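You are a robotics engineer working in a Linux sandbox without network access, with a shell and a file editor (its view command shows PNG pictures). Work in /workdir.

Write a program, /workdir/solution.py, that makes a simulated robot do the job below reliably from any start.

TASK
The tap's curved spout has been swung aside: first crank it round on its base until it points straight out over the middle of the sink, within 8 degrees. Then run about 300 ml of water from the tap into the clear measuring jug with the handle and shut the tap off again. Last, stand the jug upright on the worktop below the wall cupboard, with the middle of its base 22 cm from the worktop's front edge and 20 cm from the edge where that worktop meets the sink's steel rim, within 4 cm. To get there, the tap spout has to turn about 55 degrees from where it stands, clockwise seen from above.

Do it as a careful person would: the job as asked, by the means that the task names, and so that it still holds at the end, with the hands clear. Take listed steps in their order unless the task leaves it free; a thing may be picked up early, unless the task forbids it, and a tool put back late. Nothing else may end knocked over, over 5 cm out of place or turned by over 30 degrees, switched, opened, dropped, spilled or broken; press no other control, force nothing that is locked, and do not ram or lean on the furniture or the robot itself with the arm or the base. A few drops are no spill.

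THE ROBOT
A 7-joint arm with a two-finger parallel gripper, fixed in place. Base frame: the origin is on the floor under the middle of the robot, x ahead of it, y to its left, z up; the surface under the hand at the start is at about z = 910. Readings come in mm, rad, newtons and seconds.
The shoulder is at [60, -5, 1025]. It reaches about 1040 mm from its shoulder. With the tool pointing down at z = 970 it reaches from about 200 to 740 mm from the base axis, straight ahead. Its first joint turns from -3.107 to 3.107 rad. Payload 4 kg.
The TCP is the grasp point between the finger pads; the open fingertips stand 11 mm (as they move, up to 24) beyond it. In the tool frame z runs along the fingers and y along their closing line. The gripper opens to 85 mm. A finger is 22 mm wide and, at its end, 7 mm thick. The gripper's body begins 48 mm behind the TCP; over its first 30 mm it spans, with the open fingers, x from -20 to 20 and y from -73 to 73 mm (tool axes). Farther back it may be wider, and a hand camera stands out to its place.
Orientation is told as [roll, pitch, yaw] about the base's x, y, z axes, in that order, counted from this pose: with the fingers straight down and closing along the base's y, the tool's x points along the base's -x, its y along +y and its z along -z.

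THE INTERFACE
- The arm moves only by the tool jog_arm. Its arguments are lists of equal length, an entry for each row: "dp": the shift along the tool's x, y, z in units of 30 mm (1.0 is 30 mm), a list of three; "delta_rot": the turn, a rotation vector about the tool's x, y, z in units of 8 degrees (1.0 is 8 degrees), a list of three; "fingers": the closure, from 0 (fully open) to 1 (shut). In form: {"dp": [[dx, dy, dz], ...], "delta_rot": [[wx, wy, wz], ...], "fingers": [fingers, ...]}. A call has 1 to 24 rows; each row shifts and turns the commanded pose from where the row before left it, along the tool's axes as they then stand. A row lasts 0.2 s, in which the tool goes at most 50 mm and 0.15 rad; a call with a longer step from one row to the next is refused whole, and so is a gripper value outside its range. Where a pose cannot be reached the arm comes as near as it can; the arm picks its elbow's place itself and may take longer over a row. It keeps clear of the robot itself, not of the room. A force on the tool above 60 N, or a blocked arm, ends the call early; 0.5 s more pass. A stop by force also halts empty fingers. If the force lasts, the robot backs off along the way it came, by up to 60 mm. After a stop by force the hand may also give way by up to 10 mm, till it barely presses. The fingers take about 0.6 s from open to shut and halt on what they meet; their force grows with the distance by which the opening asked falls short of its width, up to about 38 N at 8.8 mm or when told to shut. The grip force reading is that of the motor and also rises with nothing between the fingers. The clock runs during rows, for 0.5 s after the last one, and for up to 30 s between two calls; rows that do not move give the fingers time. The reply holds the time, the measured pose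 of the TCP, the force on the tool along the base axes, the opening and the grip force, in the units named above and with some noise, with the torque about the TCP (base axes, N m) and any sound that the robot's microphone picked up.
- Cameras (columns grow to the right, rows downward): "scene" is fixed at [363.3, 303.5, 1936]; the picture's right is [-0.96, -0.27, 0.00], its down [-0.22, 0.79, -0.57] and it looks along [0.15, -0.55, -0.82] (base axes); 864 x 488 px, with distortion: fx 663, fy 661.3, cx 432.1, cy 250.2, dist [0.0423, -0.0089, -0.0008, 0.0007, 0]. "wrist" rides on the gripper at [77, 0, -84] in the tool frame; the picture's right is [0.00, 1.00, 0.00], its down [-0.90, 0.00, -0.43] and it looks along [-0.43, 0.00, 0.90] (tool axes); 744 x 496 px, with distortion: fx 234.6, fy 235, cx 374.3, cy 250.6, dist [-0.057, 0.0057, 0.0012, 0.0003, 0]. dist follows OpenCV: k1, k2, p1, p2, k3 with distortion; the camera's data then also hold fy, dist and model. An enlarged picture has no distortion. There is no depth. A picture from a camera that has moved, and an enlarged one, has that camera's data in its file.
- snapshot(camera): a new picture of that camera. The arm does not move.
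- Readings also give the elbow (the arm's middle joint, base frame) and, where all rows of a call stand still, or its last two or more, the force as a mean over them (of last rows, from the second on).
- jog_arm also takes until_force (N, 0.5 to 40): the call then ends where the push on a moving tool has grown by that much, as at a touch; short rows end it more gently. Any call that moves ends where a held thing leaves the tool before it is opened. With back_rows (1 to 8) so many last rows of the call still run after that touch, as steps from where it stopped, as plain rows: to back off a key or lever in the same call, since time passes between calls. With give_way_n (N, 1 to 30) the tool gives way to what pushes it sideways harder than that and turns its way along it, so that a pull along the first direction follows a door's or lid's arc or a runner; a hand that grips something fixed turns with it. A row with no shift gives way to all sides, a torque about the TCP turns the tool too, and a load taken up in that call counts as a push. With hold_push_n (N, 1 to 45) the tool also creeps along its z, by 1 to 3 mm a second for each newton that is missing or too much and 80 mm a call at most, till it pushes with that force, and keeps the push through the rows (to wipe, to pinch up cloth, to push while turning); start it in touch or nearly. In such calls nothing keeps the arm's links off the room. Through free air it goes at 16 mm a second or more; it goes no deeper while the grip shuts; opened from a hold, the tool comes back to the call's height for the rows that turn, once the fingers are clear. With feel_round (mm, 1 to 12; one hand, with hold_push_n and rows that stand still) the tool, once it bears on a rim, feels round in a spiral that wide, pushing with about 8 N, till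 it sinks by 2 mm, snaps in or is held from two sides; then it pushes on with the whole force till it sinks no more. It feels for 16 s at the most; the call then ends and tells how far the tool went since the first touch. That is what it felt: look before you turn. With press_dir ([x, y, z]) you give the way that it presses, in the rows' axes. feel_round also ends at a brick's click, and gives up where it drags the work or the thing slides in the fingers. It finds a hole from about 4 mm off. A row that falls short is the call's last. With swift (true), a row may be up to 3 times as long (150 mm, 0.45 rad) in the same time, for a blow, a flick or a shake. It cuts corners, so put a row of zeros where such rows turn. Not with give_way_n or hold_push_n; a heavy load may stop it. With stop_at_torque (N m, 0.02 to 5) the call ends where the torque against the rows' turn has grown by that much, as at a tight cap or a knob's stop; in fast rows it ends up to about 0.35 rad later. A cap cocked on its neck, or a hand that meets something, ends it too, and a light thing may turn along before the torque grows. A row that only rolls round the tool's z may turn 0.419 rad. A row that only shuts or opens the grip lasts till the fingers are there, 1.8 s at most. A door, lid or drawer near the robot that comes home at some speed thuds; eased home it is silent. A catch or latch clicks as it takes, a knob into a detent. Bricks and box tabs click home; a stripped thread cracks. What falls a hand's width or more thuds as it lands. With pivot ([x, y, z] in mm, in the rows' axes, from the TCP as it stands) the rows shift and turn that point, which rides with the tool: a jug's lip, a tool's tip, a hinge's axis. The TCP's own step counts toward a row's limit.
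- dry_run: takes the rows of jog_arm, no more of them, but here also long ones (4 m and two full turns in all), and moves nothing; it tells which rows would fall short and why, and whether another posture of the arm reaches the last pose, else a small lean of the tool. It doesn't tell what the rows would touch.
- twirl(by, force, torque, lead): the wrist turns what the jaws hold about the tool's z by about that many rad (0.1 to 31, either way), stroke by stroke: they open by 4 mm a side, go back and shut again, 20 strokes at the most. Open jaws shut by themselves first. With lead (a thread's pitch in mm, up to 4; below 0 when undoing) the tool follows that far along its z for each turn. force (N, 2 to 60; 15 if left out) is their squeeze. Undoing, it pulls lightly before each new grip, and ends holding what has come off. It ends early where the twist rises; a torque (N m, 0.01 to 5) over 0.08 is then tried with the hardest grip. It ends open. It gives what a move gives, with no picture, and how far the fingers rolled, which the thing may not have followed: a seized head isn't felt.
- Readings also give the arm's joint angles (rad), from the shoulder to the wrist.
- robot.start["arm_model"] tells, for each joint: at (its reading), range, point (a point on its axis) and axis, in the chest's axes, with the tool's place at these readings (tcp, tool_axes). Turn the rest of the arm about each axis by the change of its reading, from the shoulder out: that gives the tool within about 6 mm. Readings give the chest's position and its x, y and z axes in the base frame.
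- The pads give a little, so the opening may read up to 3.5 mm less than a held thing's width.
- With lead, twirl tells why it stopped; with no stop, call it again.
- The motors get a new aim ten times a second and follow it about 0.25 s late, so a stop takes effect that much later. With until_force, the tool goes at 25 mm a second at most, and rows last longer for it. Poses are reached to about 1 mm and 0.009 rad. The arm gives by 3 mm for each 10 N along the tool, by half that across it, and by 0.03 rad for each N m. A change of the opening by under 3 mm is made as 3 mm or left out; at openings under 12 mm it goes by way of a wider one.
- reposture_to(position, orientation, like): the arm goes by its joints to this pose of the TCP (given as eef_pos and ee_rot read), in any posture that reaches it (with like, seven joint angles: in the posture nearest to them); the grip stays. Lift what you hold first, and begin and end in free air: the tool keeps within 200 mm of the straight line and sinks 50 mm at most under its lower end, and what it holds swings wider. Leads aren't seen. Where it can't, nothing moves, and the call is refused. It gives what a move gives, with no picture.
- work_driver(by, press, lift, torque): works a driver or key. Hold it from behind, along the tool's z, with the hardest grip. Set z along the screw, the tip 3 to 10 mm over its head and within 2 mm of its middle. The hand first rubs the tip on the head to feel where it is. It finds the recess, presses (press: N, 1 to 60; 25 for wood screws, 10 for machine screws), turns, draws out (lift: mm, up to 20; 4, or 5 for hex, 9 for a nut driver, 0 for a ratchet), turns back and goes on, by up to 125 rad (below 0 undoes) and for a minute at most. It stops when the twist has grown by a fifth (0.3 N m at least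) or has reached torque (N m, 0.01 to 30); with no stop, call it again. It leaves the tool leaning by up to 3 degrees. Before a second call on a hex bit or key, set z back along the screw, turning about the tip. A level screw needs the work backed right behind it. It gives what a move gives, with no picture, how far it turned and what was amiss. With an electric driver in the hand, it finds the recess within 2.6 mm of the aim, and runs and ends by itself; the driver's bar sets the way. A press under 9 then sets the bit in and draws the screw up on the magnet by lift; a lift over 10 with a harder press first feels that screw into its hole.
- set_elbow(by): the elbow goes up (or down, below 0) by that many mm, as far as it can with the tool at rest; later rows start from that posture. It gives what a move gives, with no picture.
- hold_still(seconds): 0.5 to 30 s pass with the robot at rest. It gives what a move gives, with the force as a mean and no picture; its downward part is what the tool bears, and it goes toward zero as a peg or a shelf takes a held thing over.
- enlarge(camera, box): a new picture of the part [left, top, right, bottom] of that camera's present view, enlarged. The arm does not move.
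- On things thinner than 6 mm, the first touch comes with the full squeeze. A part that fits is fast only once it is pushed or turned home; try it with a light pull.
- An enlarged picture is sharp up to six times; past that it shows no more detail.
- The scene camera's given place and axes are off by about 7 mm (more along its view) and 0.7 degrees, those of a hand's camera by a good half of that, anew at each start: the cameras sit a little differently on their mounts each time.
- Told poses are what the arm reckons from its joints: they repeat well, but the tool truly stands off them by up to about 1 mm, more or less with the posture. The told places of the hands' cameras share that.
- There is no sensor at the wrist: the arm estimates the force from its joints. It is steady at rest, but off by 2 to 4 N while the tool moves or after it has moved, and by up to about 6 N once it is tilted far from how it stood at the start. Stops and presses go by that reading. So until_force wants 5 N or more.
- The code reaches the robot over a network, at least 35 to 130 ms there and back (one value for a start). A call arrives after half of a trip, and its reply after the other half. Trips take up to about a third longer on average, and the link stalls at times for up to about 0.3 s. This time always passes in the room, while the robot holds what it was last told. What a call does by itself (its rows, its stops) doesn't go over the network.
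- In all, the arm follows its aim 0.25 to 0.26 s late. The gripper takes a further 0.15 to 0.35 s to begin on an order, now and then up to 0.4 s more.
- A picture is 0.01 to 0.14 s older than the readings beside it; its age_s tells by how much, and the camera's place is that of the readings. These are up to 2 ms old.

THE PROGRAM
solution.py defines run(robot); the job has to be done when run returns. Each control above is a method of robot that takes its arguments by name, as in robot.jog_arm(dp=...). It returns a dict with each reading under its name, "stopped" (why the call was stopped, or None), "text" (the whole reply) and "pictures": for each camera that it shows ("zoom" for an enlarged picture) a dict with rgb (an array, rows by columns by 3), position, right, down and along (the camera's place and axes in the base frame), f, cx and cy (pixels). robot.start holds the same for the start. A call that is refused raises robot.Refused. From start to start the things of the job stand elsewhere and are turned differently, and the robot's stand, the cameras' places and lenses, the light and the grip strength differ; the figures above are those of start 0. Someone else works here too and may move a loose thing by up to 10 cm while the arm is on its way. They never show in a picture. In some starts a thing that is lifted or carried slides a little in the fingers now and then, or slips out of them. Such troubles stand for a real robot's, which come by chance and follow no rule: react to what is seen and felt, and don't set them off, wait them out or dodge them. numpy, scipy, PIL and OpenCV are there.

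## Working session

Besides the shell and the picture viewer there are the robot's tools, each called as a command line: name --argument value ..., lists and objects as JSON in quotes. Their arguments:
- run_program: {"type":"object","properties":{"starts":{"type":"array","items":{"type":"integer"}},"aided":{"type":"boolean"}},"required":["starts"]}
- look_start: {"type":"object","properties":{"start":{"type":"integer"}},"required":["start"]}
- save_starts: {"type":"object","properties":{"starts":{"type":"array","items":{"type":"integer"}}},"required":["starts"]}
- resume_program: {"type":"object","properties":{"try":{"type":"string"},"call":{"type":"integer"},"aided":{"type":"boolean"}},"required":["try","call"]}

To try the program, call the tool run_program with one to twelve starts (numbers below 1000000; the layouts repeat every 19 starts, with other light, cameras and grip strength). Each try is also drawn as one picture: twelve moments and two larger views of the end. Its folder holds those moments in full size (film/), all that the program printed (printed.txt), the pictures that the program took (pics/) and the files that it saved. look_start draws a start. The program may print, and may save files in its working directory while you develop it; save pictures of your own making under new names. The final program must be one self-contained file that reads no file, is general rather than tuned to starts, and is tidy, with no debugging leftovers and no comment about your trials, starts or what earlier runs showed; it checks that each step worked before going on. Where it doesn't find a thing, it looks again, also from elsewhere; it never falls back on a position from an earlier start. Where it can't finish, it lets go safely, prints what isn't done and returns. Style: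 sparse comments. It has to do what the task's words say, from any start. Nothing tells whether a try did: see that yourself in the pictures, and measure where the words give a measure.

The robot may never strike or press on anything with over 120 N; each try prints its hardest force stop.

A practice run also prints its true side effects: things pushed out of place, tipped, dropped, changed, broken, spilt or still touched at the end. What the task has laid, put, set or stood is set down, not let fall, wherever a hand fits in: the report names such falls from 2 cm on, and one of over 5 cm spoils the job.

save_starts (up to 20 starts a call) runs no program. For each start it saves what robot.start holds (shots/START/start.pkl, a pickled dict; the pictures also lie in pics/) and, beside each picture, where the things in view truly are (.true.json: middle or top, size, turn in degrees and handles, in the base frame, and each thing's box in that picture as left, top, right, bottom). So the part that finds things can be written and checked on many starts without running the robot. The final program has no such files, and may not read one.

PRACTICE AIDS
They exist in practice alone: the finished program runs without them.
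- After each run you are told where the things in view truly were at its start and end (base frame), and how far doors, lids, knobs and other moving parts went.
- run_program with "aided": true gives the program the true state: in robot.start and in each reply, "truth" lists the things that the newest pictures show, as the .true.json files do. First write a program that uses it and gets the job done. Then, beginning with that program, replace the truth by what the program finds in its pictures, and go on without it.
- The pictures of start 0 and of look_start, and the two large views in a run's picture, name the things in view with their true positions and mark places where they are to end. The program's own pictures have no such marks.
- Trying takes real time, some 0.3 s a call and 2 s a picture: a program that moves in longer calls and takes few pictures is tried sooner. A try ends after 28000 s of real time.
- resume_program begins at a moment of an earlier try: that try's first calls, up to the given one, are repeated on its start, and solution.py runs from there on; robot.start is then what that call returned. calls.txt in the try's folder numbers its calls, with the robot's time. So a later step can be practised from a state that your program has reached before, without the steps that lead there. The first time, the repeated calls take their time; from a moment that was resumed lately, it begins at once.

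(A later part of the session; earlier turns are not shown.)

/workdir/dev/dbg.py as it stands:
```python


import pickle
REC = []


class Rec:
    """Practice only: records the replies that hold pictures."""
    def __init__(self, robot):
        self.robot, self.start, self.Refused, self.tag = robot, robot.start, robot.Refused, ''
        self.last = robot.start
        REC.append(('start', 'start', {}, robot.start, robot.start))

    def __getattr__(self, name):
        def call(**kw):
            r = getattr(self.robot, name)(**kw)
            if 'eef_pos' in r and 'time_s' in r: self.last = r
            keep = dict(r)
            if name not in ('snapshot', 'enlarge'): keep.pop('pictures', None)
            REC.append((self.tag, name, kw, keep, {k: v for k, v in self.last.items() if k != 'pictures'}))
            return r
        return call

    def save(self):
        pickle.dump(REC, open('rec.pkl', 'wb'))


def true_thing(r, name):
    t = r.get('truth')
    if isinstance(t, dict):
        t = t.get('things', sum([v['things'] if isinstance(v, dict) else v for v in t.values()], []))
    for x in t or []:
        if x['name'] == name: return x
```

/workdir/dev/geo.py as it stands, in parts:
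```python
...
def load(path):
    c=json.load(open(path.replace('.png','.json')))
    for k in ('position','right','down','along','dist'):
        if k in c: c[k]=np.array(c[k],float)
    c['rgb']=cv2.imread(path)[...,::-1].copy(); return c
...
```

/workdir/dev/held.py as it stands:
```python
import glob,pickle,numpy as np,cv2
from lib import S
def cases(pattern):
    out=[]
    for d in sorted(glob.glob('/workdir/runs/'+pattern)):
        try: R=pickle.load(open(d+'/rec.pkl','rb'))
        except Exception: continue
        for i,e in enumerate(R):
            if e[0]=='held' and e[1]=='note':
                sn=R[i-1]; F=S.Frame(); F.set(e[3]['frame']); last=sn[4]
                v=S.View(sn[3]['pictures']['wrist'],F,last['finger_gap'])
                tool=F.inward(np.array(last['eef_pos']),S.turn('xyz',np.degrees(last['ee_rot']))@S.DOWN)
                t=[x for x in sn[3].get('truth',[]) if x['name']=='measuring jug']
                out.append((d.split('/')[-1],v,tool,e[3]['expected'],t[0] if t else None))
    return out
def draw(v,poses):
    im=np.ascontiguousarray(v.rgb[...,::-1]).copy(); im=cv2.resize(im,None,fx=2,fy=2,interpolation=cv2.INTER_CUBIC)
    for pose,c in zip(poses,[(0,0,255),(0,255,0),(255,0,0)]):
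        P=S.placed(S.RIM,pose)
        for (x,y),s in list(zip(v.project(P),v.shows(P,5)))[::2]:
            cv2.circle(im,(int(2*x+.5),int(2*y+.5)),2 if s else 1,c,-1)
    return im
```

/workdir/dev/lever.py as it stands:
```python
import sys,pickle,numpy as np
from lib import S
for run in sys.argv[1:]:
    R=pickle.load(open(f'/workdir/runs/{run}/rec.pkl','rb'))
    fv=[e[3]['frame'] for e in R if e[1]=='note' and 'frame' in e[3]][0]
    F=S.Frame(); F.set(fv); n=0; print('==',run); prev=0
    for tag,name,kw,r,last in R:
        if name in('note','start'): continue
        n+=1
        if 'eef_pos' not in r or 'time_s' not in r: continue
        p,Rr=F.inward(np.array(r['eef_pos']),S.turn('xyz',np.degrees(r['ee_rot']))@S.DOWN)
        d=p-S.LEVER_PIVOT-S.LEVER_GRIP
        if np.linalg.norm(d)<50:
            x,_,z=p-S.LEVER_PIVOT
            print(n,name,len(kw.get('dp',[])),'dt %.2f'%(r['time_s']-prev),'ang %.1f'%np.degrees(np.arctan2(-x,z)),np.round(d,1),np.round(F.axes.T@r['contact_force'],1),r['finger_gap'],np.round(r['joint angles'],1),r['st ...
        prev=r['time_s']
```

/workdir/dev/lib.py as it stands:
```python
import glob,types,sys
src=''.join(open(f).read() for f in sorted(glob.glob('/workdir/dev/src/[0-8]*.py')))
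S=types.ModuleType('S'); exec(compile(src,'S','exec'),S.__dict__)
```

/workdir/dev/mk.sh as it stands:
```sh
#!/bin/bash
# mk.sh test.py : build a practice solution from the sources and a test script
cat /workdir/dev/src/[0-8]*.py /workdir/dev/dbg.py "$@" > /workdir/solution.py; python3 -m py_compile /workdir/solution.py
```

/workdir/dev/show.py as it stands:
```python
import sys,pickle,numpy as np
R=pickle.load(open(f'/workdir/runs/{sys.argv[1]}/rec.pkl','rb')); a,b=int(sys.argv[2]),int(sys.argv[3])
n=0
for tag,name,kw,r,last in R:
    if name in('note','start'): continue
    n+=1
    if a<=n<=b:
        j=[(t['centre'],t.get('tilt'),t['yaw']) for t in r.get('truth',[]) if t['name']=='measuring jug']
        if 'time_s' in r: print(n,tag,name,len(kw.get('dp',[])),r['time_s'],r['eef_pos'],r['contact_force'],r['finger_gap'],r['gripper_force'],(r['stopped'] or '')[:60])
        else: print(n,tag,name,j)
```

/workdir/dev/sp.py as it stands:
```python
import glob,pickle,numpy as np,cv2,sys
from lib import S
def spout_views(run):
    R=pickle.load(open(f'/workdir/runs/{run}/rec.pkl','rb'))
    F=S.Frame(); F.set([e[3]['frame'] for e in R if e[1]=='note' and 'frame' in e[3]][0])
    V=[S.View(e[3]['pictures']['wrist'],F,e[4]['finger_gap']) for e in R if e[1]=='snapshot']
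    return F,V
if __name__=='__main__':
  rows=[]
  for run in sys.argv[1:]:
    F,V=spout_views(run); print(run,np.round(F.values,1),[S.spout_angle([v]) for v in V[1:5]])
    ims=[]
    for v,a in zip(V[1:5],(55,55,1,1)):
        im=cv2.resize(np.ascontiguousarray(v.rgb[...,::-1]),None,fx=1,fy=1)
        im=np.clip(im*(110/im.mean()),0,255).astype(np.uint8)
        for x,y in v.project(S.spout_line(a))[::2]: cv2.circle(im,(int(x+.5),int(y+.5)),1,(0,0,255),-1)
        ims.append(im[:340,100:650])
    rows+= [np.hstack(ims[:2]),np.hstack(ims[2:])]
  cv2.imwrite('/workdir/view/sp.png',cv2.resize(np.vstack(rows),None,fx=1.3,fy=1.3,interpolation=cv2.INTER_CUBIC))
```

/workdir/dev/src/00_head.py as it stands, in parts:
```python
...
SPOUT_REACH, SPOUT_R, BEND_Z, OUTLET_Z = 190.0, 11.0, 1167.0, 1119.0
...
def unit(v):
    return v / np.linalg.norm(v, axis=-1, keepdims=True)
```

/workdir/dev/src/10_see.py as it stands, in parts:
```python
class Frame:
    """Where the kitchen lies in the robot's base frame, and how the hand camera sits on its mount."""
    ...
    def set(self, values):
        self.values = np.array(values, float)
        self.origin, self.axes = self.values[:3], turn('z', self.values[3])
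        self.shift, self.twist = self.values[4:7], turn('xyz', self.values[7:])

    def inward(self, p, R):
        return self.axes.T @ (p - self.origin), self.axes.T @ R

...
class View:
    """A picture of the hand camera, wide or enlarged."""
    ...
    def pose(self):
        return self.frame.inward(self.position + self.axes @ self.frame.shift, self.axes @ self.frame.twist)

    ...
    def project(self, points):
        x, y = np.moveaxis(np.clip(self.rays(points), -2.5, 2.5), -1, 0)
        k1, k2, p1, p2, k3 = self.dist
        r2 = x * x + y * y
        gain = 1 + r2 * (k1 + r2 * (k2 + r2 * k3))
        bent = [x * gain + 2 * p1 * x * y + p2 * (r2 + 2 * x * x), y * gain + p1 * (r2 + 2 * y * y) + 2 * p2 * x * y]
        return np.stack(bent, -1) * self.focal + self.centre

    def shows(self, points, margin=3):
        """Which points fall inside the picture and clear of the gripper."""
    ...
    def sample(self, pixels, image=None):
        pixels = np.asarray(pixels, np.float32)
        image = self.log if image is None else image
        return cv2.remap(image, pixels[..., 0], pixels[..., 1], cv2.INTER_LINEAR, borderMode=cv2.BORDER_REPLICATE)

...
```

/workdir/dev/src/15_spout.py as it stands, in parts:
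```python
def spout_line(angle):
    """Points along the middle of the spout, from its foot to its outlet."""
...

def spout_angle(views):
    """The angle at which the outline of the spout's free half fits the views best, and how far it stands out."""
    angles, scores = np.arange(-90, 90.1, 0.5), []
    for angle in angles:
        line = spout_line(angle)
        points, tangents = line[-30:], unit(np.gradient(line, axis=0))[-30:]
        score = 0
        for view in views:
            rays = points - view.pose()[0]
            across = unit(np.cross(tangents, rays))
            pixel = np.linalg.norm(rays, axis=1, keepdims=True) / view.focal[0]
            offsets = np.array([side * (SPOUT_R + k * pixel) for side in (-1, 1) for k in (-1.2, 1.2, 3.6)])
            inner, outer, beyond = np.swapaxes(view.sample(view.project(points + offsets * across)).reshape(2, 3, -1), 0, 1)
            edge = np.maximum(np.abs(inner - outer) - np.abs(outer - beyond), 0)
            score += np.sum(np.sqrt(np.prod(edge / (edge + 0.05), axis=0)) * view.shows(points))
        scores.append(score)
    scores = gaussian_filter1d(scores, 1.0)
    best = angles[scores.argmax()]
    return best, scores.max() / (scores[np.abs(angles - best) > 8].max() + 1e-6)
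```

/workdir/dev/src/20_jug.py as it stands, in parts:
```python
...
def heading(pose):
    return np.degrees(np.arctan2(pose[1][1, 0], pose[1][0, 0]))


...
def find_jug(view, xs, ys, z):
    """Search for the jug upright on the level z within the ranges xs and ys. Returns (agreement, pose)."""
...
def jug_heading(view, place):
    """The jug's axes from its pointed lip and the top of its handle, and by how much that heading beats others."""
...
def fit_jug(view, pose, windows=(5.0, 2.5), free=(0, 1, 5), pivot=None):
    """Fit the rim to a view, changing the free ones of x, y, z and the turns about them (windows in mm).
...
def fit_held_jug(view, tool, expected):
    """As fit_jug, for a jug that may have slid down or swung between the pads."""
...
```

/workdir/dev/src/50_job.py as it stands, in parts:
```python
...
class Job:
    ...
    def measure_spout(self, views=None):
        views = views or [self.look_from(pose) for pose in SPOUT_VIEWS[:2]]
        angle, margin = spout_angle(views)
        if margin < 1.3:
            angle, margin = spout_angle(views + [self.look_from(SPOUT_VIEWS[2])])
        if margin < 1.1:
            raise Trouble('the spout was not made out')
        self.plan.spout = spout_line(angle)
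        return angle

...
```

View /workdir/view/sp.png

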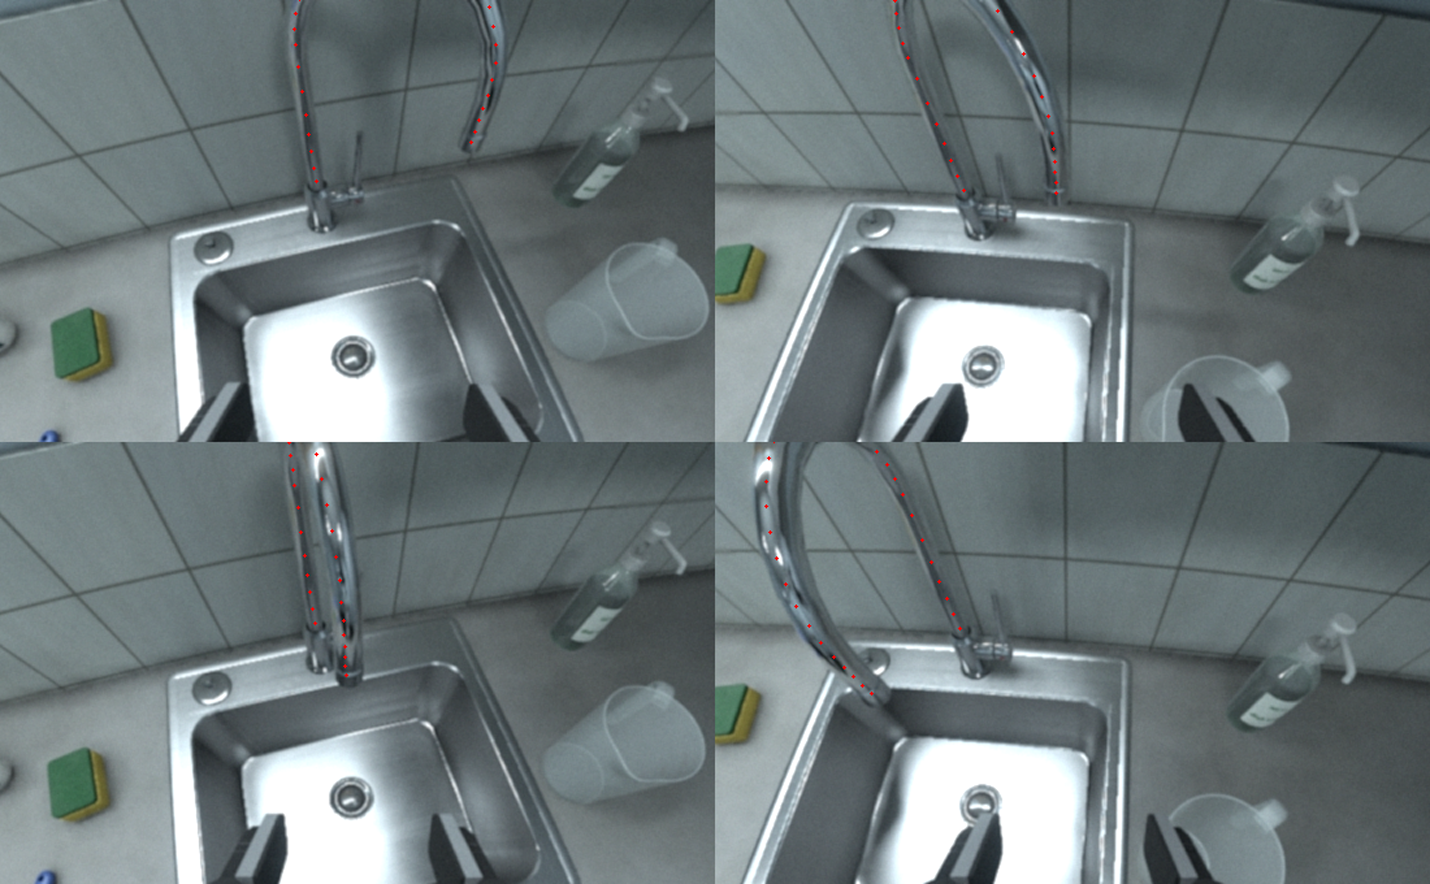

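```bash
cd /workdir/dev && cat > sp2.py <<'E'
from sp import *
from scipy.ndimage import gaussian_filter1d
END={'015_start0':.6,'015_start7':.3,'015_start13':.6,'016_start0':1.7,'016_start7':.5,'016_start13':.6,'016_start1':-.2,'016_start3':.5,'016_start5':1.4}
def new_angle(views,c=0.03,w=1.0):
    angles,scores=np.arange(-90,90.1,.5),[]
    offs=np.linspace(-1.9,1.9,39); mid=np.abs(offs[1:]+offs[:-1])/2
    for angle in angles:
        line=S.spout_line(angle); points,t=line[-30:],S.unit(np.gradient(line,axis=0))[-30:]
        score=0
        for v in views:
            across=S.unit(np.cross(t,points-v.pose()[0]))
            step=np.abs(np.diff(v.sample(v.project(points+S.SPOUT_R*offs[:,None,None]*across)),axis=0))
            busy=step/(step+c)
            score+=np.sum((busy[mid<1.1].mean(0)-w*busy[mid>1.1].mean(0))*v.shows(points))
        scores.append(score)
    scores=gaussian_filter1d(scores,1.); best=angles[scores.argmax()]
    return best,scores.max()/(scores[np.abs(angles-best)>8].max()+1e-6)
if __name__=='__main__':
  for run,end in END.items():
    F,V=spout_views(run); s=run
    for f in (S.spout_angle,new_angle,lambda v:new_angle(v,.06),lambda v:new_angle(v,.015)):
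        a,b=f(V[1:3]),f(V[3:5]); s+=' | %4.1f m%.1f %4.1f m%.1f'%(a[0]-55,a[1],b[0]-end,b[1])
    print(s)
E
python3 sp2.py
```

```text
015_start0 | -4.0 m1.9  1.9 m2.4 |  0.0 m2.8  1.4 m4.4 |  0.0 m2.7  1.4 m4.3 |  0.0 m2.8  1.4 m4.3
015_start7 | -0.5 m2.3  1.7 m2.2 |  0.0 m2.7  1.2 m3.5 |  0.0 m2.7  1.2 m3.4 |  0.0 m2.7  1.2 m3.5
015_start13 | -0.5 m1.9  1.4 m2.5 |  0.0 m2.7  0.9 m4.2 |  0.0 m2.8  0.9 m4.7 |  0.5 m2.6  0.9 m3.8
016_start0 | -5.0 m1.3  1.3 m2.2 |  0.0 m2.9  1.3 m4.3 |  0.0 m2.8  1.3 m4.3 |  0.0 m3.0  1.3 m4.0
016_start7 | -0.5 m2.1  1.5 m1.8 |  0.0 m2.8  1.5 m3.8 |  0.0 m2.8  1.5 m3.7 |  0.0 m2.8  1.5 m3.7
016_start13 |  0.0 m1.9  1.4 m2.4 |  0.0 m2.9  1.4 m4.3 |  0.0 m2.9  1.4 m4.6 |  0.0 m3.0  1.4 m4.1
016_start1 | -0.5 m2.3  1.2 m2.4 |  0.0 m2.8  0.7 m3.6 |  0.0 m2.8  1.2 m3.6 |  0.0 m2.8  0.7 m3.7
016_start3 |  0.0 m2.2  1.5 m2.1 |  0.5 m3.0  1.0 m3.9 |  0.0 m2.9  1.0 m3.9 |  0.5 m3.1  1.0 m3.9
016_start5 | -4.0 m2.1  1.1 m2.4 |  0.0 m2.9  1.1 m4.2 |  0.0 m2.8  1.1 m4.5 |  0.0 m2.9  1.1 m4.0
```

```bash
cd /workdir/dev && python3 - <<'E'
p='src/15_spout.py'; s=open(p).read()
a=s.index("def spout_angle")
s=s[:a]+'''def spout_angle(views):
    """The angle at which the spout's free half covers a band of streaky chrome, and how far that angle stands out."""
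    angles, scores = np.arange(-90, 90.1, 0.5), []
    offsets = np.linspace(-1.9, 1.9, 39) * SPOUT_R
    inside = np.abs(offsets[1:] + offsets[:-1]) / 2 < 1.1 * SPOUT_R
    for angle in angles:
        line = spout_line(angle)
        points, tangents = line[-30:], unit(np.gradient(line, axis=0))[-30:]
        score = 0
        for view in views:
            across = unit(np.cross(tangents, points - view.pose()[0]))
            steps = np.abs(np.diff(view.sample(view.project(points + offsets[:, None, None] * across)), axis=0))
            streaky = steps / (steps + 0.03)
            score += np.sum((streaky[inside].mean(0) - streaky[~inside].mean(0)) * view.shows(points))
        scores.append(score)
    scores = gaussian_filter1d(scores, 1.0)
    best = angles[scores.argmax()]
    return best, scores.max() / max(scores[np.abs(angles - best) > 8].max(), 1.0)
'''
open(p,'w').write(s)
p='src/50_job.py'; s=open(p).read()
s=s.replace("if margin < 1.3:","if margin < 2:").replace("if margin < 1.1:","if margin < 1.4:")
open(p,'w').write(s)
E
cat > sg.py <<'E'
# replay every enlarged jug sighting of some runs
import glob,pickle,numpy as np,cv2,sys
from lib import S
def sightings(pattern):
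    for d in sorted(glob.glob('/workdir/runs/'+pattern)):
        R=pickle.load(open(d+'/rec.pkl','rb'))
        F=S.Frame(); F.set([e[3]['frame'] for e in R if e[1]=='note' and 'frame' in e[3]][0])
        for i,e in enumerate(R):
            if e[1]=='snapshot':
                p=F.inward(np.array(e[4]['eef_pos']),np.eye(3))[0]
                for k,(pose,reg) in enumerate([(p_,S.WORKTOP) for p_ in S.WORKTOP_VIEWS]+[(p_,S.SINK) for p_ in S.SINK_VIEWS]):
                    if np.linalg.norm(pose[0]-p)<8:
                        z=S.View(R[i+1][3]['pictures']['zoom'],F,e[4]['finger_gap']) if i+1<len(R) and R[i+1][1]=='enlarge' else None
                        yield d.split('/')[-1],k,reg,S.View(e[3]['pictures']['wrist'],F,e[4]['finger_gap']),z
if __name__=='__main__':
  last=None
  for n,k,reg,v,z in sightings(sys.argv[1]):
    if n!=last: print('\n'+n,end=' '); last=n
    q,j=S.find_jug(v,*reg); s='v%d %.2f'%(k,q)
    if z:
        place=S.fit_jug(z,j)[1][0]; ax,m=S.jug_heading(z,place); q2,j2=S.fit_jug(z,(place,ax)); s+=' m%.2f %.2f h%.0f'%(m,q2,S.heading(j2))
    print(s,end='|')
E
python3 sg.py '016_*'; python3 - <<'E'
import sys; sys.path.insert(0,'/workdir/dev')
from sp import *
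F,V=spout_views('016_start0'); print(S.spout_angle(V[1:3]),S.spout_angle(V[3:5]))
E
```

```text
016_start0 v0 1.00 m1.06 1.00 h-53|v3 0.58 m0.88 0.70 h12|v3 0.58 m0.84 0.69 h12|v4 0.78 m0.06 0.91 h12|v3 0.60 m0.86 0.70 h12|v4 0.81 m0.11 0.92 h12|v3 0.64 m0.70 0.71 h12|v4 0.77 m0.14 0.91 h12|v0 1.00 m1.02 1.00 h-82|
016_start1 v0 1.00 m1.18 1.00 h-120|v0 1.00 m1.21 1.00 h-120|v3 0.37|v4 0.73 m0.16 0.79 h-21|v3 0.71 m0.33 0.70 h-15|v3 0.70 m0.28 0.71 h-16|v4 0.81 m0.80 0.84 h-14|v3 0.68 m0.25 0.64 h-16|v4 0.77 m0.69 0.80 h-14|v3 0.71 m0.34 0.66 h-16|v4 0.73 m0.61 0.78 h-14|v0 1.00 m1.24 1.00 h-93|
016_start13 v0 1.00 m0.94 1.00 h141|v3 0.78 m0.21 0.79 h-150|v3 0.76 m0.18 0.79 h-151|v4 0.81 m0.29 0.86 h-150|v3 0.76 m0.22 0.77 h-151|v4 0.80 m0.14 0.86 h-150|v3 0.77 m0.20 0.78 h-150|v4 0.80 m0.18 0.84 h-151|v0 1.00 m0.87 1.00 h122|
016_start3 v0 1.00 m0.77 0.94 h34|v3 0.68 m0.33 0.71 h161|v3 0.66 m0.22 0.68 h161|v4 0.86 m0.50 0.89 h162|v3 0.69 m0.22 0.68 h161|v4 0.83 m0.77 0.88 h162|v3 0.44 m0.22 0.70 h161|v4 0.83 m0.68 0.88 h162|v0 1.00 m0.69 1.00 h78|
016_start5 v0 1.00 m1.10 1.00 h-100|v3 0.39|v4 0.52 m0.46 0.61 h-6|v3 0.43 m0.10 0.51 h78|v3 0.43 m0.08 0.57 h-26|v3 0.71 m0.04 0.81 h-37|v3 0.56 m0.04 0.81 h-37|v4 0.38 m0.71 0.57 h-36|v3 0.57 m0.01 0.71 h-68|v4 0.50 m0.65 0.50 h-36|v5 0.92 m0.38 0.93 h-35|v3 0.54 m0.01 0.80 h-37|v4 0.51 m0.69 0.51 h-36|v5 0.91 m0.44 0.96 h-35|v0 1.00 m1.14 1.00 h-117|
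016_start7 v0 0.99 m1.10 1.00 h-143|v0 1.00 m0.99 0.98 h-146|v3 0.44 m0.12 0.58 h-33|v4 0.59 m0.31 0.63 h-35|v3 0.73 m0.23 0.82 h-29|v3 0.81 m0.22 0.82 h-30|v4 0.71 m0.79 0.89 h-28|v3 0.79 m0.21 0.80 h-30|v4 0.84 m0.72 0.91 h-28|v3 0.73 m0.23 0.80 h-30|v4 0.59 m0.76 0.86 h-28|v0 1.00 m1.13 1.00 h-120|(np.float64(55.0), np.float32(2.8965368)) (np.float64(3.0), np.float32(4.336087))
```

```bash
cd /workdir/dev && ./mk.sh log.py
```

```text
(no output)
```

run_program --starts '[21,23,25,27,28,29,30,31,33,34,35,36]'

```text
start 21: the program ran to its end; ended at 237 s after 141 calls; force stops 0; side effects: jug tipped; spilled 18 ml or g; something was spilt; picture: runs/017_start21/film.png
truly, at the start (base frame, mm): tap spout middle [733.0, -144.0, 1182.0], turned to 55.0 degrees (shut 0.0, open 60.0); measuring jug middle [382.0, -585.0, 982.0], turned -137.0 degrees; right sink unit worktop top [538.0, -752.0, 910.0], turned -90.0 degrees
truly, at the end (base frame, mm): tap spout middle [700.0, -81.0, 1182.0], turned to 0.7 degrees (shut 0.0, open 60.0); measuring jug middle [616.0, -186.0, 791.0], turned 32.0 degrees; right sink unit worktop top [538.0, -752.0, 910.0], turned -90.0 degrees; teaspoon middle [348.0, -750.0, 917.0], turned -175.0 degrees
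truly, parts that move: tap spout turns from 0 (shut) to 60 (open) degrees: 55 at the start, 0.7 to 55.2 on the way, 0.7 at the end; tap lever turns from 0 (shut) to 40 (open) degrees: -0 at the start, -0 to 0.1 on the way, 0 at the end; soap pump slides from 0 (shut) to 13 (open) mm: -0 at the start, -0 to -0 on the way, -0 at the end
The jug holds 306 ml.
Stopped: the jug was not found standing
Not done: stand the jug on the worktop.
spout 55.0 m2.39|UNW|spout 1.5 m3.55|MOVED|s16 +0.2|w127|w127|s15 +0.4|w255|w253|s3 +0.7|w305|w307|HALT stopped in row 5: the held thing left the tool; the com|sight [-360, -40, 1000] NONE|sight [-300, -160, 970] NONE|sight [-370, 70, 980] NONE|sight [-370, 0, 1080] NONE|sight [-420, -250, 1200] NONE|sight [-380, -400, 1190] NONE|sight [-470, -400, 1180] NONE|sight [-360, -40, 1000] NONE|sight [-300, -160, 970] NONE|sight [-370, 70, 980] NONE|sight [-370, 0, 1080] NONE|sight [-420, -250, 1200] NONE|sight [-380, -400, 1190] NONE|sight [-470, -400, 1180] NONE

start 23: the program ran to its end; ended at 211 s after 116 calls; force stops 0; side effects: none; picture: runs/017_start23/film.png
truly, at the start (base frame, mm): tap spout middle [656.0, 452.0, 1182.0], turned to 55.0 degrees (shut 0.0, open 60.0); measuring jug middle [770.0, 128.0, 982.0], turned 50.0 degrees; right sink unit worktop top [948.0, -116.0, 910.0], turned -45.0 degrees
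truly, at the end (base frame, mm): tap spout middle [587.0, 473.0, 1182.0], turned to 0.4 degrees (shut 0.0, open 60.0); measuring jug middle [754.0, -30.0, 982.0], turned 17.0 degrees; right sink unit worktop top [948.0, -116.0, 910.0], turned -45.0 degrees; soap pump middle [926.0, 162.0, 1104.0], slid to -0.0 (shut 0.0, open 13.0)
truly, parts that move: tap spout turns from 0 (shut) to 60 (open) degrees: 55 at the start, 0.4 to 55 on the way, 0.4 at the end; tap lever turns from 0 (shut) to 40 (open) degrees: -0 at the start, -0 to 0.1 on the way, 0 at the end; soap pump slides from 0 (shut) to 13 (open) mm: -0 at the start, -0 to -0 on the way, -0 at the end; top sink unit drawer slides from 0 (shut) to 475 (open) mm: 0 at the start, 0 to 0 on the way, 0 at the end
The jug holds 300 ml.
Done.
spout 55.0 m3.04|spout 1.5 m3.29|UNW|MOVED|s16 +0.8|w133|w139|s12 +1.1|w255|w263|s2 +0.1|w299|w301

start 25: the program ran to its end; ended at 231 s after 128 calls; force stops 0; side effects: none; picture: runs/017_start25/film.png
truly, at the start (base frame, mm): tap spout middle [726.0, 452.0, 1182.0], turned to 55.0 degrees (shut 0.0, open 60.0); measuring jug middle [811.0, -19.0, 982.0], turned 31.0 degrees; right sink unit worktop top [1019.0, -116.0, 910.0], turned -45.0 degrees
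truly, at the end (base frame, mm): tap spout middle [659.0, 472.0, 1182.0], turned to 1.5 degrees (shut 0.0, open 60.0); measuring jug middle [818.0, -55.0, 982.0], turned -53.0 degrees; right sink unit worktop top [1019.0, -116.0, 910.0], turned -45.0 degrees; soap pump middle [996.0, 162.0, 1104.0], slid to -0.0 (shut 0.0, open 13.0)
truly, parts that move: tap spout turns from 0 (shut) to 60 (open) degrees: 55 at the start, 1.4 to 55.2 on the way, 1.5 at the end; tap lever turns from 0 (shut) to 40 (open) degrees: -0 at the start, -0 to -0 on the way, -0 at the end; soap pump slides from 0 (shut) to 13 (open) mm: -0 at the start, -0 to -0 on the way, -0 at the end; top sink unit drawer slides from 0 (shut) to 475 (open) mm: 0 at the start, 0 to 0 on the way, 0 at the end
The jug holds 311 ml.
Done.
spout 55.0 m2.68|spout 3.0 m5.55|UNW|s16 +0.6|w125|w120|s16 +0.6|w249|w249|s5 +0.6|w315|w307

start 27: the program ran to its end; ended at 193 s after 110 calls; force stops 0; side effects: none; picture: runs/017_start27/film.png
truly, at the start (base frame, mm): tap spout middle [733.0, -144.0, 1182.0], turned to 55.0 degrees (shut 0.0, open 60.0); measuring jug middle [490.0, -507.0, 982.0], turned 18.0 degrees; right sink unit worktop top [538.0, -752.0, 910.0], turned -90.0 degrees
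truly, at the end (base frame, mm): tap spout middle [700.0, -80.0, 1182.0], turned to -0.0 degrees (shut 0.0, open 60.0); measuring jug middle [458.0, -557.0, 982.0], turned -37.0 degrees; right sink unit worktop top [538.0, -752.0, 910.0], turned -90.0 degrees; soap pump middle [719.0, -540.0, 1104.0], slid to -0.0 (shut 0.0, open 13.0)
truly, parts that move: tap spout turns from 0 (shut) to 60 (open) degrees: 55 at the start, -0.1 to 55 on the way, -0 at the end; tap lever turns from 0 (shut) to 40 (open) degrees: -0 at the start, -0 to 0.1 on the way, 0 at the end; soap pump slides from 0 (shut) to 13 (open) mm: -0 at the start, -0 to -0 on the way, -0 at the end
The jug holds 307 ml.
Done.
spout 55.5 m2.89|UNW|spout 1.5 m4.22|s16 +-0.0|w124|w124|s16 +0.3|w253|w259|s3 +0.4|w307|w307|SLID

start 28: the program ran to its end; ended at 221 s after 128 calls; force stops 0; side effects: none; picture: runs/017_start28/film.png
truly, at the start (base frame, mm): tap spout middle [656.0, 452.0, 1182.0], turned to 55.0 degrees (shut 0.0, open 60.0); measuring jug middle [794.0, 79.0, 982.0], turned 47.0 degrees; right sink unit worktop top [948.0, -116.0, 910.0], turned -45.0 degrees
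truly, at the end (base frame, mm): tap spout middle [588.0, 473.0, 1182.0], turned to 1.0 degrees (shut 0.0, open 60.0); measuring jug middle [760.0, -34.0, 982.0], turned 18.0 degrees; right sink unit worktop top [948.0, -116.0, 910.0], turned -45.0 degrees; soap pump middle [926.0, 162.0, 1104.0], slid to -0.0 (shut 0.0, open 13.0)
truly, parts that move: tap spout turns from 0 (shut) to 60 (open) degrees: 55 at the start, 1 to 55.2 on the way, 1 at the end; tap lever turns from 0 (shut) to 40 (open) degrees: -0 at the start, -0 to 0.1 on the way, 0 at the end; soap pump slides from 0 (shut) to 13 (open) mm: -0 at the start, -0 to -0 on the way, -0 at the end
The jug holds 294 ml.
Done.
spout 55.0 m3.16|spout 2.0 m3.53|UNW|SLID|sight [-360, -40, 1000] NONE|s16 +1.4|w135|w141|s12 +0.4|w237|w245|s5 +-0.1|w291|w297

start 29: the program ran to its end; ended at 208 s after 110 calls; force stops 0; side effects: none; picture: runs/017_start29/film.png
truly, at the start (base frame, mm): tap spout middle [733.0, -94.0, 1182.0], turned to 55.0 degrees (shut 0.0, open 60.0); measuring jug middle [451.0, -439.0, 982.0], turned 65.0 degrees; right sink unit worktop top [538.0, -702.0, 910.0], turned -90.0 degrees
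truly, at the end (base frame, mm): tap spout middle [700.0, -29.0, 1182.0], turned to -0.2 degrees (shut 0.0, open 60.0); measuring jug middle [444.0, -484.0, 982.0], turned 107.0 degrees; right sink unit worktop top [538.0, -702.0, 910.0], turned -90.0 degrees; soap pump middle [719.0, -490.0, 1104.0], slid to -0.0 (shut 0.0, open 13.0); soap pump collar middle [728.0, -490.0, 997.0], turned 90.0 degrees
truly, parts that move: tap spout turns from 0 (shut) to 60 (open) degrees: 55 at the start, -0.2 to 55 on the way, -0.2 at the end; tap lever turns from 0 (shut) to 40 (open) degrees: -0 at the start, -0 to -0 on the way, -0 at the end; soap pump slides from 0 (shut) to 13 (open) mm: -0 at the start, -0 to -0 on the way, -0 at the end
The jug holds 317 ml.
Done.
spout 55.0 m2.97|spout 1.5 m3.98|UNW|s16 +0.6|w125|w122|s16 +1.0|w265|w263|s2 +1.2|w317|w317

start 30: the program ran to its end; ended at 211 s after 116 calls; force stops 0; side effects: none; picture: runs/017_start30/film.png
truly, at the start (base frame, mm): tap spout middle [733.0, -94.0, 1182.0], turned to 55.0 degrees (shut 0.0, open 60.0); measuring jug middle [564.0, -449.0, 982.0], turned -169.0 degrees; right sink unit worktop top [538.0, -702.0, 910.0], turned -90.0 degrees
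truly, at the end (base frame, mm): tap spout middle [700.0, -30.0, 1182.0], turned to 0.5 degrees (shut 0.0, open 60.0); measuring jug middle [440.0, -496.0, 982.0], turned 145.0 degrees; right sink unit worktop top [538.0, -702.0, 910.0], turned -90.0 degrees; soap pump middle [719.0, -490.0, 1104.0], slid to -0.0 (shut 0.0, open 13.0); soap pump collar middle [728.0, -490.0, 997.0], turned 90.0 degrees
truly, parts that move: tap spout turns from 0 (shut) to 60 (open) degrees: 55 at the start, 0.5 to 55.2 on the way, 0.5 at the end; tap lever turns from 0 (shut) to 40 (open) degrees: -0 at the start, -0 to -0 on the way, 0 at the end; soap pump slides from 0 (shut) to 13 (open) mm: -0 at the start, -0 to -0 on the way, -0 at the end
The jug holds 331 ml.
Not done: run 300 ml into the jug.
spout 54.5 m3.30|spout 1.5 m3.53|UNW|MOVED|s16 +0.5|w120|w124|s16 +0.9|w243|w253|s5 +1.6|w330|w332

start 31: the program ran to its end; ended at 201 s after 110 calls; force stops 0; side effects: none; picture: runs/017_start31/film.png
truly, at the start (base frame, mm): tap spout middle [733.0, -144.0, 1182.0], turned to 55.0 degrees (shut 0.0, open 60.0); measuring jug middle [504.0, -592.0, 982.0], turned -49.0 degrees; right sink unit worktop top [538.0, -752.0, 910.0], turned -90.0 degrees
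truly, at the end (base frame, mm): tap spout middle [700.0, -81.0, 1182.0], turned to 0.6 degrees (shut 0.0, open 60.0); measuring jug middle [456.0, -563.0, 982.0], turned -70.0 degrees; right sink unit worktop top [538.0, -752.0, 910.0], turned -90.0 degrees; soap pump middle [719.0, -540.0, 1104.0], slid to -0.0 (shut 0.0, open 13.0); soap pump collar middle [728.0, -540.0, 997.0], turned 90.0 degrees
truly, parts that move: tap spout turns from 0 (shut) to 60 (open) degrees: 55 at the start, 0.6 to 55 on the way, 0.6 at the end; tap lever turns from 0 (shut) to 40 (open) degrees: -0 at the start, -0 to -0 on the way, -0 at the end; soap pump slides from 0 (shut) to 13 (open) mm: -0 at the start, -0 to -0 on the way, -0 at the end; top sink unit drawer slides from 0 (shut) to 475 (open) mm: 0 at the start, 0 to 0 on the way, 0 at the end; second sink unit drawer slides from 0 (shut) to 475 (open) mm: 0 at the start, 0 to 0 on the way, 0 at the end
The jug holds 305 ml.
Done.
spout 55.0 m3.03|UNW|spout 1.5 m4.31|s16 +-0.1|w116|w122|s16 +-0.0|w235|w241|s7 +0.2|w303|w307

start 33: the program ran to its end; ended at 199 s after 110 calls; force stops 0; side effects: none; picture: runs/017_start33/film.png
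truly, at the start (base frame, mm): tap spout middle [733.0, -144.0, 1182.0], turned to 55.0 degrees (shut 0.0, open 60.0); measuring jug middle [309.0, -493.0, 982.0], turned 43.0 degrees; right sink unit worktop top [538.0, -752.0, 910.0], turned -90.0 degrees
truly, at the end (base frame, mm): tap spout middle [700.0, -79.0, 1182.0], turned to -0.4 degrees (shut 0.0, open 60.0); measuring jug middle [455.0, -530.0, 982.0], turned 80.0 degrees; right sink unit worktop top [538.0, -752.0, 910.0], turned -90.0 degrees; soap pump middle [719.0, -540.0, 1104.0], slid to -0.0 (shut 0.0, open 13.0); soap pump collar middle [728.0, -540.0, 997.0], turned 90.0 degrees
truly, parts that move: tap spout turns from 0 (shut) to 60 (open) degrees: 55 at the start, -0.6 to 55 on the way, -0.4 at the end; tap lever turns from 0 (shut) to 40 (open) degrees: -0 at the start, -0 to 0.2 on the way, 0 at the end; soap pump slides from 0 (shut) to 13 (open) mm: -0 at the start, -0 to -0 on the way, -0 at the end; top sink unit drawer slides from 0 (shut) to 475 (open) mm: 0 at the start, 0 to 0 on the way, 0 at the end
The jug holds 306 ml.
Done.
spout 55.0 m3.23|UNW|spout 1.0 m4.11|s16 +0.2|w133|w127|s14 +0.4|w249|w245|s4 +0.5|w309|w303

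start 34: the program ran to its end; ended at 206 s after 110 calls; force stops 0; side effects: none; picture: runs/017_start34/film.png
truly, at the start (base frame, mm): tap spout middle [656.0, 452.0, 1182.0], turned to 55.0 degrees (shut 0.0, open 60.0); measuring jug middle [631.0, 31.0, 982.0], turned 35.0 degrees; right sink unit worktop top [948.0, -116.0, 910.0], turned -45.0 degrees
truly, at the end (base frame, mm): tap spout middle [587.0, 474.0, 1182.0], turned to 0.2 degrees (shut 0.0, open 60.0); measuring jug middle [757.0, -32.0, 982.0], turned 9.0 degrees; right sink unit worktop top [948.0, -116.0, 910.0], turned -45.0 degrees; soap pump middle [926.0, 162.0, 1104.0], slid to -0.0 (shut 0.0, open 13.0)
truly, parts that move: tap spout turns from 0 (shut) to 60 (open) degrees: 55 at the start, 0.2 to 55.2 on the way, 0.2 at the end; tap lever turns from 0 (shut) to 40 (open) degrees: -0 at the start, -0 to 0.1 on the way, -0 at the end; soap pump slides from 0 (shut) to 13 (open) mm: -0 at the start, -0 to -0 on the way, -0 at the end; top sink unit drawer slides from 0 (shut) to 475 (open) mm: 0 at the start, 0 to 0 on the way, 0 at the end
The jug holds 306 ml.
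Done.
spout 55.5 m3.11|spout 1.5 m3.84|UNW|s16 +0.5|w129|w131|s14 +1.1|w261|w261|s2 +0.5|w307|w305

start 35: the program ran to its end; ended at 207 s after 110 calls; force stops 0; side effects: none; picture: runs/017_start35/film.png
truly, at the start (base frame, mm): tap spout middle [691.0, 488.0, 1182.0], turned to 55.0 degrees (shut 0.0, open 60.0); measuring jug middle [775.0, 5.0, 982.0], turned 33.0 degrees; right sink unit worktop top [983.0, -81.0, 910.0], turned -45.0 degrees
truly, at the end (base frame, mm): tap spout middle [624.0, 508.0, 1182.0], turned to 1.4 degrees (shut 0.0, open 60.0); measuring jug middle [797.0, -3.0, 982.0], turned 10.0 degrees; right sink unit worktop top [983.0, -81.0, 910.0], turned -45.0 degrees; soap pump middle [961.0, 197.0, 1104.0], slid to -0.0 (shut 0.0, open 13.0)
truly, parts that move: tap spout turns from 0 (shut) to 60 (open) degrees: 55 at the start, 1.4 to 55.1 on the way, 1.4 at the end; tap lever turns from 0 (shut) to 40 (open) degrees: -0 at the start, -0 to -0 on the way, 0 at the end; soap pump slides from 0 (shut) to 13 (open) mm: -0 at the start, -0 to -0 on the way, -0 at the end; top sink unit drawer slides from 0 (shut) to 475 (open) mm: 0 at the start, 0 to 0 on the way, 0 at the end
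The jug holds 296 ml.
Done.
spout 55.0 m2.96|spout 2.5 m4.24|UNW|s16 +0.6|w125|w124|s15 +0.3|w245|w245|s5 +0.1|w295|w297

start 36: the program ran to its end; ended at 228 s after 123 calls; force stops 0; side effects: none; picture: runs/017_start36/film.png
truly, at the start (base frame, mm): tap spout middle [783.0, 56.0, 1182.0], turned to 55.0 degrees (shut 0.0, open 60.0); measuring jug middle [610.0, -491.0, 982.0], turned -12.0 degrees; right sink unit worktop top [588.0, -552.0, 910.0], turned -90.0 degrees; teaspoon middle [398.0, -550.0, 917.0], turned -175.0 degrees
truly, at the end (base frame, mm): tap spout middle [750.0, 119.0, 1182.0], turned to 1.1 degrees (shut 0.0, open 60.0); measuring jug middle [512.0, -361.0, 982.0], turned -48.0 degrees; soap pump middle [769.0, -340.0, 1104.0], slid to -0.0 (shut 0.0, open 13.0)
truly, parts that move: tap spout turns from 0 (shut) to 60 (open) degrees: 55 at the start, 1.1 to 55.3 on the way, 1.1 at the end; tap lever turns from 0 (shut) to 40 (open) degrees: -0 at the start, -0 to -0 on the way, 0 at the end; soap pump slides from 0 (shut) to 13 (open) mm: -0 at the start, -0 to -0 on the way, -0 at the end; top sink unit drawer slides from 0 (shut) to 475 (open) mm: 0 at the start, 0 to 0 on the way, 0 at the end
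The jug holds 306 ml.
Done.
spout 55.5 m3.02|UNW|spout 2.5 m3.73|UNW|MOVED|s16 +0.2|w106|w112|s16 +-0.1|sight [-360, -40, 1000] NONE|w239|w227|s8 +0.0|w303|w309
```

```bash
cd /workdir && grep -v '^water\|^ran\|^stroke\|NONE' runs/017_start21/log.txt | tail -12 | cut -c1-250; python3 dev/show.py 017_start21 88 104 | cut -c1-150; cd dev; python3 lever.py 017_start30 017_start29 017_start28| grep -v 'arm [12] \|arm 1[78] dt 4' | cut -c1-130; grep -h '^pick True' ../runs/017_*/log.txt | awk '{printf "%s/%s/%s/%s ", $4,$6,$8,$10}'
```

```text
  down 0.3000000000000007 [-0.2, -0.3, 0.8]
sight [-360, -40, 1000] ([-190, -5, 740], -22)
sight [-360, -40, 1000] ([-190, -4, 740], -22)
sight [-300, -160, 970] ([-190, -6, 740], -20)
sight [-360, -40, 1000] ([-190, -4, 740], -22)
sight [-300, -160, 970] ([-189, -5, 740], -20)
sight [-360, -40, 1000] ([-190, -4, 740], -22)
sight [-300, -160, 970] ([-189, -5, 740], -20)
pick True at -57 tilt 25 gap 6.4 F 41.8
  held q0.94 drop -3 tilt 1 gap 6.4 
  held q0.58 drop 18 tilt 13 gap 3.3 
HALT stopped in row 5: the held thing left the tool; the commanded pose is now the measured one [-264, -60, 1011] [0.1, 0.2, -0.7] [-0.6, 0.2, -0.0, 1.8, -0.5, 0.9, 1.0]
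88  jog_arm 1 161.0 [779.9, -143.6, 1049.6] [1.4, -1.0, 0.6] 11.2 41.7 
89  jog_arm 11 164.6 [780.2, -143.5, 1049.5] [-12.4, 1.9, 0.5] 11.2 41.8 
90  jog_arm 2 165.5 [780.1, -143.5, 1049.5] [-5.5, 0.3, 2.0] 11.2 41.7 
91  jog_arm 1 167.3 [780.1, -143.5, 1049.4] [1.4, -1.4, -0.2] 38.5 0.0 
92  jog_arm 7 169.3 [721.8, -167.3, 1097.8] [1.7, -1.7, -0.4] 38.5 0.2 
93  jog_arm 15 173.1 [419.5, -120.0, 1000.0] [2.0, -0.2, 0.4] 38.5 0.1 
94  snapshot []
95  enlarge []
96  jog_arm 6 175.8 [479.3, -240.2, 969.0] [1.6, 0.0, -0.5] 38.5 0.0 
97  snapshot []
98  enlarge []
99  jog_arm 1 177.8 [479.1, -239.5, 969.2] [1.6, 0.0, -0.7] 38.5 0.0 
100  jog_arm 5 179.4 [564.4, -157.4, 957.8] [1.3, -1.1, 1.2] 38.5 0.1 
101  snapshot []
102  jog_arm 11 182.2 [584.3, -148.6, 916.6] [0.8, -1.4, 0.7] 38.5 0.1 
103  snapshot []
104  jog_arm 12 185.3 [604.5, -139.4, 867.5] [0.8, -0.2, 0.2] 38.5 0.1 
== 017_start30
57 jog_arm 24 dt 6.00 ang 0.2 [-0.4  1.4  0.1] [-14.8   3.3  -2.7] 11.3 [-0.2  0.6  0.3  1.4 -1.2  0.8  1.4] 
71 jog_arm 24 dt 6.40 ang -0.2 [0.3 1.6 0.4] [-14.8   4.1  -2.9] 11.3 [-0.3  0.6  0.1  1.4 -1.1  0.7  1.4] 
85 jog_arm 13 dt 4.90 ang 0.0 [-0.1  1.2  1.4] [-16.3   2.6  -1.3] 11.3 [-0.5  0.6 -0.2  1.4 -0.9  0.6  1.3] 
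== 017_start29
51 jog_arm 24 dt 6.10 ang -0.6 [0.8 0.3 0.3] [-14.8   4.6   0. ] 11.2 [-0.2  0.6  0.3  1.4 -1.2  0.8  1.4] 
65 jog_arm 24 dt 6.50 ang -0.8 [ 1.2  0.5 -0.1] [-13.5   4.9   0.5] 11.2 [-0.3  0.6  0.1  1.4 -1.1  0.7  1.4] 
79 jog_arm 10 dt 3.90 ang -0.5 [0.8 0.3 1.1] [-16.6   4.2   2. ] 11.2 [-0.5  0.6 -0.2  1.4 -0.9  0.6  1.3] 
== 017_start28
69 jog_arm 24 dt 6.90 ang 0.7 [-1.1  0.1  1.7] [-16.3   2.    2. ] 11.1 [ 0.5  0.8  0.1  1.1 -1.   0.8  1.2] 
83 jog_arm 20 dt 5.10 ang 0.4 [-0.6  0.1  2.1] [-14.1   2.5   2. ] 11.1 [ 0.3  0.8 -0.3  1.1 -0.6  0.6  1. ] 
97 jog_arm 13 dt 3.20 ang -0.4 [0.6 0.4 2.4] [-14.9   4.2   2.3] 11.1 [ 0.2  0.8 -0.5  1.1 -0.4  0.6  0.9] 
-57/25/5.9/40.7 -57/25/6.4/41.8 -117/30/6.8/21.9 -127/25/5.7/21.0 -117/35/6.7/25.6 77/20/5.6/24.6 -67/30/6.4/25.5 -127/30/5.5/32.7 -137/25/5.1/32.4 -127/30/5.5/38.6 -117/35/7.0/40.0 -117/30/6.7/40.0 113/30/6.5/26.8 113/30/6.5/26.8 43/30/7.2/25.6 43/25/6.5/26.1 -97/30/6.9/38.9 -97/25/6.9/38.9 123/25/6.0/25.7 113/20/5.6/25.6 -107/30/6.5/42.1 -117/25/6.5/42.1 -127/25/5.3/23.8 -117/30/6.8/25.8 -107/40/7.6/21.7 97/20/6.5/22.2 
```

```bash
cd /workdir && python3 dev/show.py 017_start21 104 113 | cut -c1-150; cd dev; cat > h2.py <<'E'
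from held import *
import sys
C=cases(sys.argv[1])
ims=[]
for n,v,tool,exp,t in [C[int(i)] for i in sys.argv[2:]]:
    q,p=S.fit_held_jug(v,tool,exp)
    ims.append(draw(v,[exp,p])[60:800,250:1250])
cv2.imwrite('/workdir/view/h2.png',cv2.resize(np.vstack([np.hstack(ims[i:i+2]) for i in range(0,len(ims),2)]),None,fx=.7,fy=.7,interpolation=cv2.INTER_AREA))
E
python3 h2.py 017_start21 -2 -1; cat /workdir/dev/slide.py | head -30; grep -h "held\|SLID\|^pick" ../runs/017_start2[78]/log.txt
```

```text
104  jog_arm 12 185.3 [604.5, -139.4, 867.5] [0.8, -0.2, 0.2] 38.5 0.1 
105  jog_arm 1 186.4 [604.6, -139.2, 867.7] [1.6, -0.1, 0.6] 6.4 41.8 
106  jog_arm 2 187.5 [605.6, -139.1, 892.1] [0.5, -0.7, -4.1] 6.4 42.2 
107  snapshot []
108  jog_arm 5 189.6 [514.2, -139.1, 907.9] [0.7, -0.5, -2.9] 3.3 38.0 
109  snapshot []
110  jog_arm 7 191.2 [514.3, -139.8, 1010.9] [0.1, 0.2, -0.7] 0.0 34.4 stopped in row 5: the held thing left the tool; the commande
111  jog_arm 3 192.4 [514.9, -139.9, 1050.9] [0.6, 0.1, -0.8] 0.0 33.7 
112  jog_arm 5 194.0 [418.4, -119.5, 999.9] [0.1, -0.7, 0.5] 0.0 34.0 
113  snapshot []
import sys; sys.path.insert(0,'/workdir/dev')
from data import *
for run in sys.argv[1:]:
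    print(run)
    for tag,name,kw,r,last in rec(run):
        if name=='snapshot' and last['finger_gap']<12 or name=='jog_arm' and kw['fingers'][-1]==1 and len(kw['dp'])==1:
            T=[t for t in r.get('truth',[]) if t['name']=='measuring jug']
            p=np.array(last['eef_pos']); R=S.turn('xyz',np.degrees(last['ee_rot']))@S.DOWN
            if T and name=='snapshot':
                t=T[0]; W=S.turn('z',S.heading((p,R)))
                print(tag,last['time_s'],'rel',(W.T@(t['centre']-p)).round(),'tilt',t['tilt'],'yaw',round(S.wrap(t['yaw']-S.heading((p,R)))),'foot',t['foot_top_z'],'top-tcp',round(t['foot_top_z'][1]-p[2]),'gap',last['finger_gap'],last['gripper_force'],'handtilt',round(np.degrees(np.arccos(-R[2,2]))))
            elif name=='jog_arm': print(tag,'shut',last['time_s'],p,last['finger_gap'],last['gripper_force'])
pick True at -127 tilt 30 gap 5.5 F 32.7
  held q0.96 drop -0 tilt 1 gap 5.5 
  held q0.65 drop -3 tilt 5 gap 5.1 
  held q0.96 drop -2 tilt 4 gap 5.1 
  held q0.87 drop 1 tilt 2 gap 5.1 
pick True at -137 tilt 25 gap 5.1 F 32.4
  held q0.96 drop -2 tilt 1 gap 5.1 
  held q1.00 drop 3 tilt 2 gap 5.1 
  held q0.86 drop 4 tilt 2 gap 5.1 
  held q0.98 drop 11 tilt 3 gap 4.7 
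SLID
pick True at -127 tilt 30 gap 5.5 F 38.6
  held q1.00 drop 1 tilt 1 gap 5.5 
  held q0.73 drop 5 tilt 7 gap 4.8 
  held q0.98 drop -1 tilt 11 gap 4.8 
SLID
pick True at -117 tilt 35 gap 7.0 F 40.0
  held q1.00 drop -1 tilt 2 gap 7.0 
  held q0.96 drop 3 tilt 5 gap 6.3 
pick True at -117 tilt 30 gap 6.7 F 40.0
  held q0.94 drop 1 tilt 0 gap 6.7 
  held q0.98 drop -0 tilt 1 gap 6.7 
  held q0.83 drop 2 tilt 1 gap 6.7 
  held q0.88 drop -2 tilt 3 gap 5.9 
```

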